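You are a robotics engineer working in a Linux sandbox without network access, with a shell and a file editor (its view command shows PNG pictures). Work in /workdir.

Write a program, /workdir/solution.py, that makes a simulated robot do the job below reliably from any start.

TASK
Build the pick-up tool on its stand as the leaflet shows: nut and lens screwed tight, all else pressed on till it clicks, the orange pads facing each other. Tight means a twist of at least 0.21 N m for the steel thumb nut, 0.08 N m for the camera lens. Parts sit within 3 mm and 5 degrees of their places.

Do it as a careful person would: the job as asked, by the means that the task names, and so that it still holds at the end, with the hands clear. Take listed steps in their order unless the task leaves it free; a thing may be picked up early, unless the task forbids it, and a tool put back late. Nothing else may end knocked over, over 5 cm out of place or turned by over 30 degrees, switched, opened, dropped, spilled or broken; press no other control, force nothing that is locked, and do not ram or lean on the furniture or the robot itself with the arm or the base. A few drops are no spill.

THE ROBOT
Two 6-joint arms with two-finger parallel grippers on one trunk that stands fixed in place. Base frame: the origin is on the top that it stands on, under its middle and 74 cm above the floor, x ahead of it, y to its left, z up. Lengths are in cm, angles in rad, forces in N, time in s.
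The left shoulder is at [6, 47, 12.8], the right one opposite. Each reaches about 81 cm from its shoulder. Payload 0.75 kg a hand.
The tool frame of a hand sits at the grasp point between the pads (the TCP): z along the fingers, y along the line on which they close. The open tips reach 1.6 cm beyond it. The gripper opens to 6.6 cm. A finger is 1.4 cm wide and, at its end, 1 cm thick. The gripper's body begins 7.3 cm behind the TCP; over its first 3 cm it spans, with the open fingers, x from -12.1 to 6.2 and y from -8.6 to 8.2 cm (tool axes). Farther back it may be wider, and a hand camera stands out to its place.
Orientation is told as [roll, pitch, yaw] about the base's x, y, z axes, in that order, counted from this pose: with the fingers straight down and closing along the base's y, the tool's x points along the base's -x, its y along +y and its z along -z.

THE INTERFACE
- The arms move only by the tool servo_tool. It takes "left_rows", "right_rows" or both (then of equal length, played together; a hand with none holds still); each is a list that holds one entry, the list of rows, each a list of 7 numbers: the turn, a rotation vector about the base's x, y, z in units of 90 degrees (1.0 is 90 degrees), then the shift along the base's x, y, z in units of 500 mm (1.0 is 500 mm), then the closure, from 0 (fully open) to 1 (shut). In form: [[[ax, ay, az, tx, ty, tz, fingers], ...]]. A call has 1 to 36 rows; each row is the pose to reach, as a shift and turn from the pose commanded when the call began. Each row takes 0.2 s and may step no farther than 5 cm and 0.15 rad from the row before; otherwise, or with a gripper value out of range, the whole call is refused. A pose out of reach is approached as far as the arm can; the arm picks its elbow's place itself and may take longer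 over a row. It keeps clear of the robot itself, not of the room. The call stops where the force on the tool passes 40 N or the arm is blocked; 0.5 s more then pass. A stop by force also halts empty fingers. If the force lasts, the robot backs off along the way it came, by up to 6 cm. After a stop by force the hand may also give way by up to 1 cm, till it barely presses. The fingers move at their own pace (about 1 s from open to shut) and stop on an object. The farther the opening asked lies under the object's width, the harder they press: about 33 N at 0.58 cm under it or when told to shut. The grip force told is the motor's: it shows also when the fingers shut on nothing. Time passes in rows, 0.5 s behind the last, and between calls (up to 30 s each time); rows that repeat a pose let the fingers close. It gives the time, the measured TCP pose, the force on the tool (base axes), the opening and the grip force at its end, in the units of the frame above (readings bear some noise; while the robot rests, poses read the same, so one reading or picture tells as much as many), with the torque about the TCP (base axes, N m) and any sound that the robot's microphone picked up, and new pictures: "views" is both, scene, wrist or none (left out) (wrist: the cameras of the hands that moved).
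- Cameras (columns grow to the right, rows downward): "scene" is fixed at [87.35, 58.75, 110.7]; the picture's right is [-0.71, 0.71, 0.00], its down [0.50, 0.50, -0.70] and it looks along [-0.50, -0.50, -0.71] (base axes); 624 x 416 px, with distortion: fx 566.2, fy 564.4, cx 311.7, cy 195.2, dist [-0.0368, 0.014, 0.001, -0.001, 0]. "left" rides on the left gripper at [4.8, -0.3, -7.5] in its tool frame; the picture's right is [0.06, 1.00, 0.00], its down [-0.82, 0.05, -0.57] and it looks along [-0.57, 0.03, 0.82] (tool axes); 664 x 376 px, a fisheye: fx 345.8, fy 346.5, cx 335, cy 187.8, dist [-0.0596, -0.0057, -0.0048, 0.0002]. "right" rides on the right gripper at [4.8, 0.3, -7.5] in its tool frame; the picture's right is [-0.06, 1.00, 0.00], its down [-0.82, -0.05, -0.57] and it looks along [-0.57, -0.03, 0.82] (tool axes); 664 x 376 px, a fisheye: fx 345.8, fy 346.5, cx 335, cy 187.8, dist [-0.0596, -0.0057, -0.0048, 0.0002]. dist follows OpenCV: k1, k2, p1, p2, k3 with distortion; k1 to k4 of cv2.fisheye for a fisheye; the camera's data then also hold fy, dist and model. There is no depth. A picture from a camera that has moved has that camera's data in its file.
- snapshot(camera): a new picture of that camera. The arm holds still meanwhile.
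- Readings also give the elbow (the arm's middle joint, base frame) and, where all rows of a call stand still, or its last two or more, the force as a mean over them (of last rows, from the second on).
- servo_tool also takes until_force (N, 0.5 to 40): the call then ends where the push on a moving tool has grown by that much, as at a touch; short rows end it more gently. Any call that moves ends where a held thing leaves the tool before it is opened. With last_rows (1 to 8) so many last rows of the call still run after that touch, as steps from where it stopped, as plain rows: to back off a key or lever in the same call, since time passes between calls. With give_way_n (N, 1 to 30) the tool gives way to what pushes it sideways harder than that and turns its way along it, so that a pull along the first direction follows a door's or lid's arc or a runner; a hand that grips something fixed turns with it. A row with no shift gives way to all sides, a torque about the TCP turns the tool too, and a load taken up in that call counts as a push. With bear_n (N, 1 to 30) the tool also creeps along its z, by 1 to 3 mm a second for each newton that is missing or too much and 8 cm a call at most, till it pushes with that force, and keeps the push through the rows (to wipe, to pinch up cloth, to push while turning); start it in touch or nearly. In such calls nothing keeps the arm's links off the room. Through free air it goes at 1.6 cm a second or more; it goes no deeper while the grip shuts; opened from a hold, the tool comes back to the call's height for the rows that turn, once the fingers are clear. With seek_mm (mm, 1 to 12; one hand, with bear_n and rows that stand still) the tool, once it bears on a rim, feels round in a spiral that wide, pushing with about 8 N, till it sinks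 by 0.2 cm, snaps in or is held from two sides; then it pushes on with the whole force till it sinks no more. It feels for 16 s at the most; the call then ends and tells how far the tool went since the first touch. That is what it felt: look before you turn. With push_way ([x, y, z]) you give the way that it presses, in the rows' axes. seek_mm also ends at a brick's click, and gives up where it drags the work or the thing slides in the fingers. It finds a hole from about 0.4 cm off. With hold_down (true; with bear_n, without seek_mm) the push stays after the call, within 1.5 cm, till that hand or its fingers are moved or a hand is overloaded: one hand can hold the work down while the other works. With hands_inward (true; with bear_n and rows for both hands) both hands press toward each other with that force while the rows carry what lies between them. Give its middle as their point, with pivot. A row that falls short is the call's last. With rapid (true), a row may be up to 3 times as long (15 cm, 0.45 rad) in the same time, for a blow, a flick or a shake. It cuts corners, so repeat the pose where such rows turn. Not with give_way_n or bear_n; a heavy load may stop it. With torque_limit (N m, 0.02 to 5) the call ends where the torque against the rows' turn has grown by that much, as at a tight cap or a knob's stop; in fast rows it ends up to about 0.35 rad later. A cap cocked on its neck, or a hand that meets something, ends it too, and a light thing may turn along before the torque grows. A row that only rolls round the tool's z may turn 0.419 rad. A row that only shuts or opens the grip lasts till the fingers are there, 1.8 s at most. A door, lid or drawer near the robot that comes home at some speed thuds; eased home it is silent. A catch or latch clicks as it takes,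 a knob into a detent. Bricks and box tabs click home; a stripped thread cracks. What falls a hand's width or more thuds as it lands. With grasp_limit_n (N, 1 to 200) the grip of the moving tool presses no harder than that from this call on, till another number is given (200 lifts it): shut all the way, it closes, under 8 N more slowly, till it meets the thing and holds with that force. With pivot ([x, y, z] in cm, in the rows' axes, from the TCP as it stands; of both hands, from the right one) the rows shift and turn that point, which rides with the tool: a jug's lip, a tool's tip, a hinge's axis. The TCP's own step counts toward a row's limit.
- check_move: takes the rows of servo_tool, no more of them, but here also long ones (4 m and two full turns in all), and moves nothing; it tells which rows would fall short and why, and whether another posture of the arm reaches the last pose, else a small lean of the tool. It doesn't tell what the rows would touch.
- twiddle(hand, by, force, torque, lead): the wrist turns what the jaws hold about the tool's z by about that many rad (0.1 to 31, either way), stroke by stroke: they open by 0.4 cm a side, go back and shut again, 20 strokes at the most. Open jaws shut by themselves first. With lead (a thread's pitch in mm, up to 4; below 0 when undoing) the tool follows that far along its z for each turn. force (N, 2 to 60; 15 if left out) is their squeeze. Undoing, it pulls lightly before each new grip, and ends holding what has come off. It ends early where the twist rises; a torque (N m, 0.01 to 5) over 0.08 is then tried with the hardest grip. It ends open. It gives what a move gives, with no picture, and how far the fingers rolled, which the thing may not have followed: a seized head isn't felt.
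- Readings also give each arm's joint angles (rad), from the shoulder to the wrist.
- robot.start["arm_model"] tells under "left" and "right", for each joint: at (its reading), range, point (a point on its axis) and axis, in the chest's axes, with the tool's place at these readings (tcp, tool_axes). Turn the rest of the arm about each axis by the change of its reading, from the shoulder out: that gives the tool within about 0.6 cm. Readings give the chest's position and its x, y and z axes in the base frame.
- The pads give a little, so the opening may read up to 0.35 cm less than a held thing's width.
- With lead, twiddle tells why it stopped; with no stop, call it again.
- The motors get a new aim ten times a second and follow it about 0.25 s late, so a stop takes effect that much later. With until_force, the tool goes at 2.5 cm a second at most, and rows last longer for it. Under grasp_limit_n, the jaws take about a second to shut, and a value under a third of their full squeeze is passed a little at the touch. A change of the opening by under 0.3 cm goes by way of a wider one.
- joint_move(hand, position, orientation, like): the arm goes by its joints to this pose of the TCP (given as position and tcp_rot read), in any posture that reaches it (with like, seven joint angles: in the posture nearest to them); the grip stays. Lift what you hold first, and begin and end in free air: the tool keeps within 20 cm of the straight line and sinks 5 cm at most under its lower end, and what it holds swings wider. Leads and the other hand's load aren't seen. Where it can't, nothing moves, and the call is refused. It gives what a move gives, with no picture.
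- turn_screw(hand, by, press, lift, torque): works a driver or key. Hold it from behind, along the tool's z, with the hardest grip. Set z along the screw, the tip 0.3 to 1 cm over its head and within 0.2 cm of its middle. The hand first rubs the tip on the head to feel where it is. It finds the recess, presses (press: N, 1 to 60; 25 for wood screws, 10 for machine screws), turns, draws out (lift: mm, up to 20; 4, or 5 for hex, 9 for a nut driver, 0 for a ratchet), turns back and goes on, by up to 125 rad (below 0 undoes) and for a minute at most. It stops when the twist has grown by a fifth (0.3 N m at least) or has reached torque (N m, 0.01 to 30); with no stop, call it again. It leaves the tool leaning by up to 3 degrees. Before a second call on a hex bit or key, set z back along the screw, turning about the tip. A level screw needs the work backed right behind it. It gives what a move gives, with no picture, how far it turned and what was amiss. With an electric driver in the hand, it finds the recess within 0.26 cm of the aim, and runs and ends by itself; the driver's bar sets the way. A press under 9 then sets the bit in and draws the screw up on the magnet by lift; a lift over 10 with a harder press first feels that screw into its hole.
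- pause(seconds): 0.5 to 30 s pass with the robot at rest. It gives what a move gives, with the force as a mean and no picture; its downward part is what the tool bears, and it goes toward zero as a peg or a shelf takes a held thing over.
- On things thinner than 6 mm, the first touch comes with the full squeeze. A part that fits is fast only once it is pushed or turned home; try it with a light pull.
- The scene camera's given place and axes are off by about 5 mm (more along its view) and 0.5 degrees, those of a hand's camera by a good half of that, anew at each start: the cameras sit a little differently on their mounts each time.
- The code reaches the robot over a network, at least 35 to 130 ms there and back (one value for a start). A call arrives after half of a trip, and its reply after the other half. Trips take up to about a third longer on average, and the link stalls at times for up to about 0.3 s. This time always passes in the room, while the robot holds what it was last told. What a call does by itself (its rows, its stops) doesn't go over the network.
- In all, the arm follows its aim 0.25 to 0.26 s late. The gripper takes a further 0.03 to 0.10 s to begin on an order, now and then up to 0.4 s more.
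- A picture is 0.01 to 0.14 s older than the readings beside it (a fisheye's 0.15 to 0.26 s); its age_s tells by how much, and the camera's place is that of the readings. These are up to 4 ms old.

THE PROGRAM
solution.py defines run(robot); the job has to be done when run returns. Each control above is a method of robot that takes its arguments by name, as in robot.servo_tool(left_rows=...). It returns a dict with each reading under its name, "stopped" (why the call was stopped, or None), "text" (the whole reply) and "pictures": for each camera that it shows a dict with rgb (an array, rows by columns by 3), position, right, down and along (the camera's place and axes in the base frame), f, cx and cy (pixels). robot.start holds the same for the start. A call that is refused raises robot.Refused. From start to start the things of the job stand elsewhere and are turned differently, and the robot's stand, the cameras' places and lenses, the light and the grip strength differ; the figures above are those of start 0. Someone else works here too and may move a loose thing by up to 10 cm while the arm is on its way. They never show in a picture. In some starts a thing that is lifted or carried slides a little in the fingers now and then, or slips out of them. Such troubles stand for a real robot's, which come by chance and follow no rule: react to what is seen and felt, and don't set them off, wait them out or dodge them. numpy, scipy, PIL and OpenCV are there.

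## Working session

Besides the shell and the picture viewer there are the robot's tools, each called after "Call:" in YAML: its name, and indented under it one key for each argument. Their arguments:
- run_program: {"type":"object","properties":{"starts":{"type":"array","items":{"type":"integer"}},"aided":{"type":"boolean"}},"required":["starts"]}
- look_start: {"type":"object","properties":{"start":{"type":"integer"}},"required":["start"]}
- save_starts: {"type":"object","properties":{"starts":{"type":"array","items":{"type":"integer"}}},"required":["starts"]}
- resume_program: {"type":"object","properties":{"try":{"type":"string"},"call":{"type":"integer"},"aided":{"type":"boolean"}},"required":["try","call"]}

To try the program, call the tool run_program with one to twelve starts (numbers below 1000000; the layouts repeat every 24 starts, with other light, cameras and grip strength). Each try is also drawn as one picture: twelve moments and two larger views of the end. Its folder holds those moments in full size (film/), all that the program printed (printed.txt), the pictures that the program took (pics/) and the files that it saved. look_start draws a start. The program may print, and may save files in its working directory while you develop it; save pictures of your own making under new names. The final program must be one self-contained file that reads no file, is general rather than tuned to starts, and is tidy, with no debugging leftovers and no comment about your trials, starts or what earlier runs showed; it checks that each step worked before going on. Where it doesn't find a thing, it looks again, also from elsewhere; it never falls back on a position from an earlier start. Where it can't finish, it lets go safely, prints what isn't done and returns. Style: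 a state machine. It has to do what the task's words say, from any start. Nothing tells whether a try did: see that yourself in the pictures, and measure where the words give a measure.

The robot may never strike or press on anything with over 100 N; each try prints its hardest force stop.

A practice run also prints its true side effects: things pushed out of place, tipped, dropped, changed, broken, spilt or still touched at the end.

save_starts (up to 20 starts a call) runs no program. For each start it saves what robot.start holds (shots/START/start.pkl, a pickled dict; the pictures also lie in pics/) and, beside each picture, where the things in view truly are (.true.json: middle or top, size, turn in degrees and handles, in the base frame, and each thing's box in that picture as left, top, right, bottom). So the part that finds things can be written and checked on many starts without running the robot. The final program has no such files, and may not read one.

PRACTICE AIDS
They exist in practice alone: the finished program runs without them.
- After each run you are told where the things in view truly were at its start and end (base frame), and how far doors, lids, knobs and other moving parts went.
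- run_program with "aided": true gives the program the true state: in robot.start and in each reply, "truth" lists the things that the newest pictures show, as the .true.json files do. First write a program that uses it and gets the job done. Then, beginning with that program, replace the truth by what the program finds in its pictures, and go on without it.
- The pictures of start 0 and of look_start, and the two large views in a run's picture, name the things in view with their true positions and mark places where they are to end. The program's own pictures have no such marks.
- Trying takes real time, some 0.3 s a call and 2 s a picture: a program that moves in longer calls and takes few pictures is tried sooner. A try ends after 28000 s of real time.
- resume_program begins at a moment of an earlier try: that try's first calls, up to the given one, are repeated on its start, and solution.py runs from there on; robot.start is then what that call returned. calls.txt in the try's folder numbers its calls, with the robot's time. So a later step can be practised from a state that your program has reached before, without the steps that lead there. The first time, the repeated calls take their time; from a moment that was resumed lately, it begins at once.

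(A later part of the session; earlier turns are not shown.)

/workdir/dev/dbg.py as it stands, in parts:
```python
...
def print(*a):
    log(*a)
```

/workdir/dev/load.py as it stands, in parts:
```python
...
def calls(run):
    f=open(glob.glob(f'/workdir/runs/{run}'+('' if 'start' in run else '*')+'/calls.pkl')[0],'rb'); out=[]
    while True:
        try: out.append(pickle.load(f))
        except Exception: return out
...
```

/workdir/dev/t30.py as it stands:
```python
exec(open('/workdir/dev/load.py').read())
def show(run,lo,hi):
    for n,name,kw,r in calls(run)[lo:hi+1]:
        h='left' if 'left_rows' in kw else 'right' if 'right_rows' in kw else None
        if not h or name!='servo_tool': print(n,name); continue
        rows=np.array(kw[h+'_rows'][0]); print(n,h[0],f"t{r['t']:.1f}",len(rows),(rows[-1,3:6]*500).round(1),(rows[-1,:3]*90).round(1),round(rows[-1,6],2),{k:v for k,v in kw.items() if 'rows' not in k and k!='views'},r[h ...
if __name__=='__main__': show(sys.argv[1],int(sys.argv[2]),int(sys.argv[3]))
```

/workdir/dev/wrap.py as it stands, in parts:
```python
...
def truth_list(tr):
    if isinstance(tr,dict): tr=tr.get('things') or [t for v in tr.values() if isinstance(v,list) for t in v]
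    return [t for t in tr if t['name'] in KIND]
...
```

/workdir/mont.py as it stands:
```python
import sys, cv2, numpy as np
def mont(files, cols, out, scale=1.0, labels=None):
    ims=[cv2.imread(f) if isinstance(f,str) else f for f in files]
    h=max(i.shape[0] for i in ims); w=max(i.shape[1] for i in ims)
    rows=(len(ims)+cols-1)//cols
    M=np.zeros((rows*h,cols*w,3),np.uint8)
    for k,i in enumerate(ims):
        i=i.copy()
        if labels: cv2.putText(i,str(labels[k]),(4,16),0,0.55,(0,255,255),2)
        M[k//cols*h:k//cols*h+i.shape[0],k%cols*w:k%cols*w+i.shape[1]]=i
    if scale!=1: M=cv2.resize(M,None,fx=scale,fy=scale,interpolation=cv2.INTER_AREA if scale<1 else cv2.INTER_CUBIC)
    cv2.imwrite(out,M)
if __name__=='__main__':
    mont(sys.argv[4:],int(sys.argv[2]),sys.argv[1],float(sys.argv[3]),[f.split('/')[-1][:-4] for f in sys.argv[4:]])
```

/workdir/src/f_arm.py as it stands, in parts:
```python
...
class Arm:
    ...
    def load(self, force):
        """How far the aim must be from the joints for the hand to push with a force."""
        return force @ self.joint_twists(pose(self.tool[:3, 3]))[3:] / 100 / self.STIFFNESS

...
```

```bash
cd /workdir && grep -v " see " runs/040_start121/log.txt | cut -c1-200 | sed -n 4,40p; echo; grep -v " see " runs/040_start120/log.txt | cut -c1-230 | sed -n '/nut/,$p' | grep -v "sightings\|torque" | head -40
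```

```text
[36 82s] == state31 real 142s plate [ 9. 24.] l c8.6 w3.80 37/-0>-106/0 (6s)
[39 85s]  merit plate 0.21
[39 85s] Trouble: the plate is not where it was.
[44 91s]  sightings 0.92 
[48 95s]  sightings 0.92 
[52 98s]  sightings 0.92 plat1.08(-2,24,2.0,t177)
[56 102s]  sightings 1.1 plat1.22(4,32,0.0,t0)
[58 102s] == state55 real 177s plate [ 4. 32.] l c15.4 w3.80 -98/0>119/0 (1s)
[61 108s]  merit plate 1.24
[63 111s]  merit plate 0.98
[68 118s]   !  stopped in row 5 (left hand): the held thing left the tool
[68 118s] Trouble: the plate slipped out of the left hand.
[74 125s]  sightings 0.92 plat1.24(4,32,-0.1,t0)
[78 127s]  sightings 1.1 plat1.25(4,32,-0.1,t1)
[80 127s] == state77 real 210s plate [ 4. 32.] l c18.2 w3.81 -100/-0>119/1 (1s)
[83 131s]  merit plate 1.28
[85 133s]  merit plate 0.97
[90 140s]   !  stopped in row 3 (left hand): the force on the tool passed its limit at 40 N (the readings are from after the stop)
[90 140s] Trouble: the plate slipped out of the left hand.
[96 148s]  sightings 0.92 
[100 153s]  sightings 0.92 
[104 156s]  sightings 0.92 plat0.97(-2,25,0.5,t1)
[108 160s]  sightings 1.1 plat1.27(4,32,0.0,t0)
[112 160s] == state107 real 253s plate [ 4. 32.] l c20.2 w3.80 -100/-0>119/0 (2s)
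[115 166s]  merit plate 1.26
[117 168s]  merit plate 0.97
[122 175s]   !  stopped in row 4 (left hand): the held thing left the tool
[122 175s] Trouble: the plate slipped out of the left hand.
[128 182s]  sightings 0.92 plat1.26(4,32,-0.1,t0)
[132 185s]  sightings 1.1 plat1.26(4,32,-0.1,t1)
[136 185s] == state131 real 289s plate [ 4. 32.] l c23.3 w3.80 -101/-0>119/1 (2s)
[139 189s]  merit plate 1.24
[141 191s]  merit plate 0.99
[146 198s]   !  stopped in row 3 (left hand): the force on the tool passed its limit at 40 N (the readings are from after the stop)
[146 198s] Trouble: the left arm stopped on its way.
[148 201s]   !  stopped in row 6 (left hand): the held thing left the tool
[148 201s] Trouble: the plate slipped out of the left hand.

[119 202s] == state116 real 331s nut [ 15. -27.] r c3.2 w2.75 79/-0>-0/0 (1s)
[122 207s]  merit nut 1.3
[124 210s]  merit nut 1.29
[132 221s]  BIAS [-0.36  1.92  0.  ]
[135 224s]  sink False (2.0,0.0,14.4) (1.2,0.3,13.4) (0.3,-0.3,13.5) (0.4,0.3,13.2) 3
[148 245s]  feel None (0.4,0.3,13.2) (-5.4,-1.5,12.6) (-2.8,1.1,12.5) (14.3,-5.9,12.4) (1.3,-3.7,12.3) (-2.2,2.0,12.2) (-4.7,-1.1,12.5) (1.8,-1.4,12.5) (-10.3,5.3,12.6) (-5.2,-0.2,12.4) (12.4,2.4,12.7) (-1.0,-1.6,12.4) (3.9,0.4,12
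[152 249s]  press 5 d18.4  -0.0 -1.8 -2.0 -2.0 xy [-0.7 -1.9]
[153 249s] Trouble: the nut does not go in.
[164 262s]  sink False (-1.1,0.7,10.8) (-1.5,0.2,9.8) (-1.3,-0.1,8.0) (-1.0,-1.6,8.0) (1.2,0.9,8.1) 4
[177 283s]  feel None (1.2,0.9,8.1) (-4.3,-1.1,7.8) (-2.7,-0.4,7.9) (8.2,3.5,8.4) (1.6,-1.6,8.1) (-1.6,2.0,8.2) (-2.9,0.3,8.0) (5.4,-0.1,8.2) (-0.8,-1.4,7.7) (3.2,-4.8,7.7) (1.9,-0.4,7.4) (-16.3,-2.1,7.4) (-2.4,-0.1,7.6) (-5.1,-0.
[180 286s]  press 5 d13.6  -0.6 -1.0 -1.5 xy [-0.7  0.3]
[181 286s] Trouble: the nut does not go in.
[196 303s]  sink True (1.0,0.8,14.1) (-0.3,-0.0,5.3) (-0.7,-0.5,2.4) (0.0,-0.2,-0.5) 8
[200 308s]  press 5 d5.5  -0.8 -1.8 -1.8 -1.8 xy [0.4 0.1]
[201 308s]  inserted False [0.  0.4 6.7 0.3 0.2 0.2] grip 32.8
[204 311s]  merit nut 0.98
[206 314s]  range [-2.8  2.8] at 1.21
[220 336s]  stroke 5.59/5.60 False sq18 tw0.08 at [ 0.4  1.3 -0.4]
[229 353s]  stroke 5.58/5.60 False sq18 tw0.08 at [-0.5 -1.9 -4.3]
[237 369s]  stroke 5.59/5.60 False sq18 tw0.08 at [0.6 0.7 0.1]
[246 385s]  stroke 5.58/5.60 False sq18 tw0.08 at [ 0.8 -0.3 -2.1]
[253 400s]  stroke 5.58/5.60 False sq18 tw0.08 at [-0.2 -0.5 -0.2]
[261 416s]  stroke 5.59/5.60 False sq18 tw0.08 at [ 0.3 -1.3  0.1]
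[271 433s]  stroke 4.81/5.60 True sq18 tw0.08 at [-0.7 -1.5 -3.9]
[282 448s]  stroke 0.15/1.00 True sq200 tw0.26 at [-0.   0.2 -0. ]
[291 464s]  stroke 0.22/1.00 True sq200 tw0.26 at [-0.4 -2.  -4.8]
[294 468s]  merit nut 0.59
[296 470s]  merit nut 0.61
[296 470s] Trouble: the nut does not sit in its place.
[305 487s]  reset_aim
[412 633s] Not found: nut
[414 638s] Not mounted: nut, blue coupling, red coupling, vacuum block, gripper body, camera, lens, cup, cup, finger, finger, ring light, diffuser
[414 638s] END real 800
```

```bash
cd /workdir && cat > dev/tr.py <<'EOF'
exec(open('/workdir/dev/load.py').read())
run,word=sys.argv[1:3]; lo,hi=(map(int,sys.argv[3:5]) if len(sys.argv)>3 else (0,99999)); last=None
for n,name,kw,r in calls(run):
    if lo<=n<=hi and r.get('truth') and r.get('pictures'):
        z=[(t['centre'],t['yaw'],t['tilt']) for t in truth_list(r['truth']) if word in t['name']]
        if z and z!=last: print(n,z); last=z
EOF
python3 dev/tr.py 040_start0 "red air" 690 830; python3 dev/tr.py 040_start0 "blue air" 0 280; python3 dev/tr.py 040_start0 "gripper finger" 200 1400 | head -30; python3 dev/jt.py 040_start0 259 265; python3 dev/t30.py 040_start0 261 265; ls runs/040_start0/pics | sed -n 20,30p;  ls runs/040_start121/pics | head -20
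```

```text
706 [([26.3, -1.5, 6.4], 140.0, 7)]
797 [([26.2, -1.6, 10.1], 80.0, 1)]
799 [([26.1, -1.8, 8.0], 80.0, 2)]
819 [([26.1, -1.5, 6.4], 80.0, 2)]
0 [([36.2, 1.8, 1.3], 97.0, 0)]
268 [([34.3, 3.2, 1.3], 89.0, 0)]
251 [([36.6, -2.0, 2.2], -12.0, 0), ([13.4, -0.3, 2.2], 26.0, 0)]
262 [([36.7, -1.6, 2.3], -11.0, 10), ([13.4, -0.3, 2.2], 26.0, 0)]
268 [([36.4, -3.4, 0.6], -5.0, 84), ([13.4, -0.3, 2.2], 26.0, 0)]
1239 [([36.4, -3.4, 0.6], -5.0, 84), ([24.5, 5.8, 16.1], 90.0, 1)]
1241 [([36.4, -3.4, 0.6], -5.0, 84), ([24.1, 6.0, 12.4], 90.0, 1)]
1266 [([36.4, -3.4, 0.6], -5.0, 84), ([22.4, 5.9, 11.5], 91.0, 3)]
1271 [([36.4, -3.4, 0.6], -5.0, 84), ([24.3, 5.7, 14.7], 90.0, 1)]
1273 [([36.4, -3.4, 0.6], -5.0, 84), ([24.2, 5.7, 13.5], 91.0, 2)]
1290 [([36.4, -3.4, 0.6], -5.0, 84), ([23.1, 5.3, 12.1], 91.0, 1)]
1295 [([36.4, -3.4, 0.6], -5.0, 84), ([24.4, 5.8, 15.6], 91.0, 2)]
1297 [([36.4, -3.4, 0.6], -5.0, 84), ([23.9, 5.8, 13.1], 91.0, 2)]
1308 [([36.4, -3.4, 0.6], -5.0, 84), ([23.9, 5.4, 12.7], 91.0, 1)]
1313 [([36.4, -3.4, 0.6], -5.0, 84), ([13.1, 0.3, 5.9], 26.0, 2)]
1324 [([36.4, -3.4, 0.6], -5.0, 84), ([13.4, -0.3, 2.2], 26.0, 0)]
1391 [([21.5, -14.9, 5.3], 150.0, 2), ([13.4, -0.3, 2.2], 26.0, 0)]
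259 l 32 daim -668.6 1208.3 -1106.9    9.9  -66.2 2457.0 | dq -664.9 1212.7 -1094.3   11.6  -69.1 2441.1 | lag   -2.7   -8.9   12.2   -2.3  -31.6   -0.1 Fz -1.9
261 l 5 daim   15.0  -15.8   83.3  -16.2  -93.2  -16.0 | dq    4.1  -29.6   81.1  -14.9  -96.2   -5.8 | lag    8.2    4.9   14.4   -3.6  -28.7  -10.3 Fz 9.6
263 l 16 daim    1.0   60.0   30.1   10.7  -56.1    0.7 | dq   20.4   55.6   43.3   10.8  -67.9   -4.6 | lag  -11.2    9.3    1.2   -3.8  -16.9   -5.0 Fz 6.5
264 l 11 daim   -0.0  -58.4  -73.9   -0.5  108.3    2.4 | dq   -5.5  -24.2  -59.4   -3.0  109.7    2.1 | lag   -5.6  -25.0  -13.3   -1.2  -18.2   -4.7 Fz -5.9
261 l t438.1 5 [  3.9   3.4 -16. ] [-1.6 -0.1  2.3] 0.61 {} [36.3, 2.21, 6.28] [   2.1   -3.4 -175.3] F [5.2, -8.0, 9.6] 2.59 0.1  
262 snapshot
263 l t442.2 16 [  0.8   3.6 -41.5] [2.  0.6 0.1] 0.61 {} [37.23, 3.19, 1.99] [   0.2   -3.7 -173.6] F [2.9, -0.7, 6.5] 2.6 0.0  
264 l t444.9 11 [ 1.3 -2.4 53.4] [-1.2 -0.7 -0.5] 0.61 {} [36.69, 3.28, 5.07] [  -1.    -4.7 -174.3] F [0.0, 0.8, -5.9] 2.6 0.0  
265 check_move
033_right.png
037_right.json
037_right.png
042_right.json
042_right.png
049_right.json
049_right.png
051_right.json
051_right.png
058_right.json
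058_right.png
000_left.json
000_left.png
000_right.json
000_right.png
000_scene.json
000_scene.png
006_left.json
006_left.png
010_left.json
010_left.png
014_left.json
014_left.png
018_left.json
018_left.png
025_right.json
025_right.png
029_right.json
029_right.png
033_right.json
033_right.png
```

```bash
cd /workdir && ls && wc -l src/* && cat src/ORDER
```

```text
build.py
dev
lay.py
mont.py
pics
runs
shots
solution.py
src
src_bak6
start0
v
    13 src/ORDER
    81 src/a_base.py
    69 src/b_models.py
   113 src/b_shape.py
   189 src/c_view.py
    33 src/d_kin.py
    74 src/e_belief.py
   256 src/f_arm.py
   212 src/g_find.py
    99 src/g_measure.py
   167 src/h_plan.py
   409 src/i_cell.py
   134 src/i_world.py
   176 src/j_job.py
  2025 total
a_base.py
b_shape.py
b_models.py
c_view.py
d_kin.py
e_belief.py
f_arm.py
g_measure.py
h_plan.py
g_find.py
i_world.py
i_cell.py
j_job.py
```

```bash
cd /workdir && cat src/f_arm.py
```

```text
# ----------------------------------------------------------------------------------------
# An arm: readings, its camera, and motion in spite of soft joints
# ----------------------------------------------------------------------------------------

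FULL_OPENING = 6.6
TIP = 1.5
MOST_ROWS = 36


class Trouble(Exception):
    """A step did not go as it should."""


class Arm:
    DEAD_BAND = np.array([5, 10, 4.5, 3, 2.5, 5]) * 1e-3
    STIFFNESS = np.array([85, 265, 227, 48, 42, 10.4])
    OFFSETS = np.array([1.5, 1.5, 1.5, 1.5, 1.5, 4.0]) * DEG
    WOBBLE = np.array([0.06, 0.08, 0.08, 0.15, 0.15, 0.2]) * DEG

    def __init__(self, robot, side, belief):
        self.robot, self.side, self.belief = robot, side, belief
        self.sign = 1 if side == "left" else -1
        self.shoulder = np.array([6.0, 47.0 * self.sign, 12.8])
        self.lens = Lens(robot.start["pictures"][side])
        axes = np.array([[0.06 * self.sign, 0.998, 0], [-0.817, 0.049 * self.sign, -0.575],
                         [-0.574, 0.034 * self.sign, 0.818]]).T
        self.mount = pose((4.75, -0.29 * self.sign, -7.55), Rotation.from_matrix(axes).as_matrix())
        self.offsets, self.wobble, self.lead, self.sag = np.zeros((4, 6))
        self.closure, self.q, self.held, self.width = 0.0, None, None, 0.0
        self.snaps = self.pops = 0
        belief.reset(self, block_diag(np.diag(self.OFFSETS ** 2), np.diag(self.WOBBLE ** 2), spread(0.3, 0.25)))
        self.take(robot.start)
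        self.aim = joints_for(self.shoulder, pose(robot.start[side + "_position"], DOWN))
        self.free = True

    def correct(self, change):
        self.offsets = self.offsets + change[:6]
        self.wobble = self.wobble + change[6:12]
        self.mount = moved(self.mount, change[12:])

    def take(self, reply):
        """Notes the readings; the farther the joints have moved, the less is known of their wobble."""
        side = self.side
        rotation = Rotation.from_euler("xyz", reply[side + "_tcp_rot"]).as_matrix() @ DOWN
        q = joints_for(self.shoulder, pose(reply[side + "_position"], rotation))
        if self.q is not None:
            way = np.abs(q - self.q)
            kept = np.exp(-way / 0.15 - way.max() / 0.6)
            self.wobble = self.wobble * kept
            noise = np.r_[np.ones(6) * way.max() * (0.015 * DEG) ** 2, (1 - kept ** 2) * self.WOBBLE ** 2, np.zeros(6)]
            self.belief.evolve(self, np.r_[np.ones(6), kept, np.ones(6)], np.diag(noise))
        self.q, self.reply = q, reply
        self.opening = reply[side + "_gripper_width"]
        return reply

    @property
    def tool(self):
        return self.tool_at(self.q)

    def tool_at(self, q):
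        return chain(self.shoulder, q + self.offsets + self.wobble)[0]

    def joints(self, tool):
        """The readings at which the tool truly has this pose."""
        return joints_for(self.shoulder, tool) - self.offsets - self.wobble

    def joint_twists(self, frame):
        """How the tool moves with each joint, as twists in the axes of a frame."""
        _, points, axes = chain(self.shoulder, self.q + self.offsets + self.wobble)
        return adjoint(inverse(frame)) @ np.c_[axes, np.cross(points, axes)].T

    def sight(self, thing):
        """The thing's pose as the camera should see it, and how that depends on what the belief holds."""
        if thing.holder is self:
            seen_at, by_joints = inverse(self.mount) @ thing.at, np.zeros((6, 6))
        else:
            seen_at, by_joints = inverse(self.tool @ self.mount) @ thing.at, self.joint_twists(thing.at)
        return seen_at, {thing: np.eye(6), self: -np.hstack([by_joints, by_joints, adjoint(inverse(seen_at))])}

    def look(self):
        picture = self.robot.snapshot(camera=self.side)["pictures"][self.side]
        return View(picture, self.lens, self.mount, self.opening)

    def rows(self, path):
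        start = chain(self.shoulder, self.aim)[0]
        rows, before = [], np.zeros(3)
        for q in path:
            tool = chain(self.shoulder, q)[0]
            vector = turn_vector(tool[:3, :3] @ start[:3, :3].T)
            before = min(vector, vector - 2 * np.pi * unit(vector), key=lambda v: np.linalg.norm(v - before))
            rows.append(np.r_[before / (np.pi / 2), (tool[:3, 3] - start[:3, 3]) / 50, self.closure].tolist())
        return {self.side + "_rows": [rows]}

    def paced(self, start, stops, share=1.0):
        """The stops, with as many rows between them as keep each step within a share of what a row may take."""
        path = []
        for end in stops:
            tools = [chain(self.shoulder, q)[0] for q in np.linspace(start, end, 2 + int(np.abs(end - start).max() / 0.2))]
            steps = np.array([twist_between(a, b) for a, b in zip(tools, tools[1:])])
            turning = 0.4 if np.abs(end - start)[:5].max() < 1e-9 else 0.14
            longest = max(np.linalg.norm(steps[:, :3], axis=1).max() / turning, np.linalg.norm(steps[:, 3:], axis=1).max() / 4.6)
            path += list(np.linspace(start, end, 2 + int(len(steps) * longest / share))[1:])
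            start = end
        return path

    def play(self, path, **options):
        """Moves the joints' aim along a path; true if it was run to its end."""
        path = self.paced(self.aim, path)
        for first in range(0, len(path), MOST_ROWS):
            part = path[first:first + MOST_ROWS]
            reply = self.take(self.robot.servo_tool(**self.rows(part), views="none", **options))
            stopped = bool(reply["stopped"]) or "out of reach" in reply["text"]
            self.aim, self.free = self.q if stopped else part[-1], False
            heard = reply.get("heard") or ""
            self.snaps, self.pops = self.snaps + heard.count("snap"), self.pops + heard.count("pop")
            if self.held and (self.opening < 0.55 * self.width or "left the tool" in (reply["stopped"] or "")):
                raise Trouble(f"the {self.part_with().kind} slipped out of the {self.side} hand")
            if stopped:
                return False
        return True

    def part_with(self):
        """Notes that the hand no longer holds its part; gives the part."""
        part, self.held = self.held, None
        part.at, part.holder = self.tool @ part.at, None
        return part

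    def aims(self, path):
        """The aims that take the joints along a path: ahead of them by their sag and their dead band."""
        if self.free:
            self.sag = self.aim - self.q - self.lead
        aims = []
        for before, q in zip([self.q] + path, path):
            self.lead = np.clip(self.lead + 3 * (q - before), -self.DEAD_BAND, self.DEAD_BAND)
            aims.append(q + self.lead + self.sag)
        return aims

    def follow(self, path, holds=1, **options):
        """Moves the joints along a path in free air; true if they got to its end."""
        aims = self.aims(path)
        self.free = self.play(aims + aims[-1:] * holds, **options)
        return self.free

    def load(self, force):
        """How far the aim must be from the joints for the hand to push with a force."""
        return force @ self.joint_twists(pose(self.tool[:3, 3]))[3:] / 100 / self.STIFFNESS

    def nudge(self, shift, yaw=0.0):
        """The joints' change for a short shift of the fingertips by the shoulder's lift and the wrist alone.

        Unlike a straight move, it keeps its line even where a joint sticks or the hand is held up.
        """
        joints, change = [1, 3, 4, 5], np.zeros(6)
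        twists = self.joint_twists(pose(apply(self.tool, Z * TIP)))
        change[joints] = np.linalg.solve(twists[2:, joints], np.r_[yaw, shift])
        return change

    def ramp(self, aim, rows, holds=1, **options):
        return self.play(list(np.linspace(self.aim, aim, rows + 1)[1:]) + [aim] * holds, **options)

    def roll(self, angle, rows=1, holds=0, **options):
        return self.ramp(self.aim + np.r_[np.zeros(5), angle], rows, holds, **options)

    def reset_aim(self):
        """Makes the aim known again by naming a pose outright."""
        goal = chain(self.shoulder, self.q + self.sag)[0]
        angles = Rotation.from_matrix(goal[:3, :3] @ DOWN).as_euler("xyz")
        aim = self.q + self.sag
        self.take(self.robot.joint_move(hand=self.side, position=goal[:3, 3].tolist(), orientation=angles.tolist(),
                                        like=list(self.reply[self.side + "_joint angles"])))
        self.aim, self.free = aim, False

    def line(self, goal, step, start=None):
        """Joint readings along a straight line to a pose."""
        start = self.tool if start is None else start
        shift, turning = goal[:3, 3] - start[:3, 3], turn_vector(goal[:3, :3] @ start[:3, :3].T)
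        n = int(max(np.linalg.norm(shift) / step, np.linalg.norm(turning) / 0.11)) + 1
        return [self.joints(pose(start[:3, 3] + shift * k / n, turn(turning * k / n) @ start[:3, :3]))
                for k in range(1, n + 1)]

    def glide(self, goal, step=3.0, **options):
        return self.follow(self.line(goal, step), **options)

    def can_follow(self, path):
        few = [path[k] + self.sag for k in np.unique(np.linspace(0, len(path) - 1, 30).astype(int))]
        try:
            return "every row is in reach" in self.robot.check_move(**self.rows(few))["text"]
        except self.robot.Refused:
            return False

    def hold(self, rows, **options):
        free = self.free
        done = self.play([self.aim] * rows, **options)
        self.free = free and done
        return done

    def grip(self, opening, **options):
        self.set_jaws(opening)
        return self.hold(1, **options)

    def set_jaws(self, opening):
        """Sets the opening that the next rows ask for."""
        self.closure = float(np.clip(1 - opening / FULL_OPENING, 0, 1))

    # Moves near and in touch

    def reaching(self, point, tip=Z * TIP):
        """The hand's pose, shifted so that a point of it lies at a point of the room."""
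        return pose(point - apply(self.tool, tip)) @ self.tool

    def miss(self, goal):
        """The shift that the fingertips, or the foot of what they hold, still lack to a pose."""
        foot = self.held.at[:3, 3] if self.held else Z * TIP
        return apply(goal, foot) - apply(self.tool, foot)

    def hover(self, goal, height):
        """Goes to where the shoulder's lift alone will bring the hand down to a pose."""
        rows = len(self.line(raised(goal, height), 0.4))
        self.follow(list(np.linspace(self.q, self.joints(goal) + self.nudge(Z * height), rows + 1)[1:]), holds=2)

    def sink(self, goal):
        """Lets the hand down in short steps, steering by the wrist; true if it got to a pose or something clicked."""
        snaps, miss, patience = self.snaps, self.miss(goal), 5
        while miss[2] < -0.06 and self.snaps == snaps:
            steer = self.nudge(np.r_[0.6 * miss[:2], -0.2], 0.6 * yaw_of(goal @ inverse(self.tool)))
            if not patience or not self.ramp(self.aim + steer, 2, 0):
                return False
            before, miss = miss, self.miss(goal)
            patience = 2 if miss[2] - before[2] > 0.07 else patience - 1
        return True

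    def feel(self, goal):
        """Drags what the hand holds to and fro over the rim that it stands on, till it sinks or clicks."""
        rest, snaps, drag = self.aim, self.snaps, 2.0
        start = miss = self.miss(goal)
        for k in range(12):
            angle = np.arctan2(start[1], start[0]) + k * 0.8 * np.pi
            target = (0.1 + 0.018 * k) * np.array([np.cos(angle), np.sin(angle), 0])
            way = unit((miss + target) * (1, 1, 0))
            pressed = self.nudge((start + target) * (1, 1, 0) - Z * 0.02 * k) + self.load(way * drag)
            finished = self.ramp(rest + pressed, 5, 0)
            miss = self.miss(goal)
            if not finished or miss[2] - start[2] > 0.12 or self.snaps > snaps:
                break
            drag = np.clip(drag + 15 * (miss + target) @ way, 0, 6)
        self.ramp(rest + self.nudge(start - miss), 2, 0)

    def press(self, most, depth):
        """Pushes down ever harder till something clicks, with at most this force and by at most this depth."""
        rest, snaps, top, sunk, force = self.aim, self.snaps, self.tool[2, 3], 0.0, 2
        while force <= most and sunk < depth and self.snaps == snaps:
            if not self.ramp(rest + self.nudge(-Z * sunk) + self.load(-Z * force), 2):
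                break
            before, sunk = sunk, top - self.tool[2, 3]
            force += 3 * (sunk - before < 0.1)
        self.ramp(rest + self.nudge(-Z * sunk), 2, 0)
```

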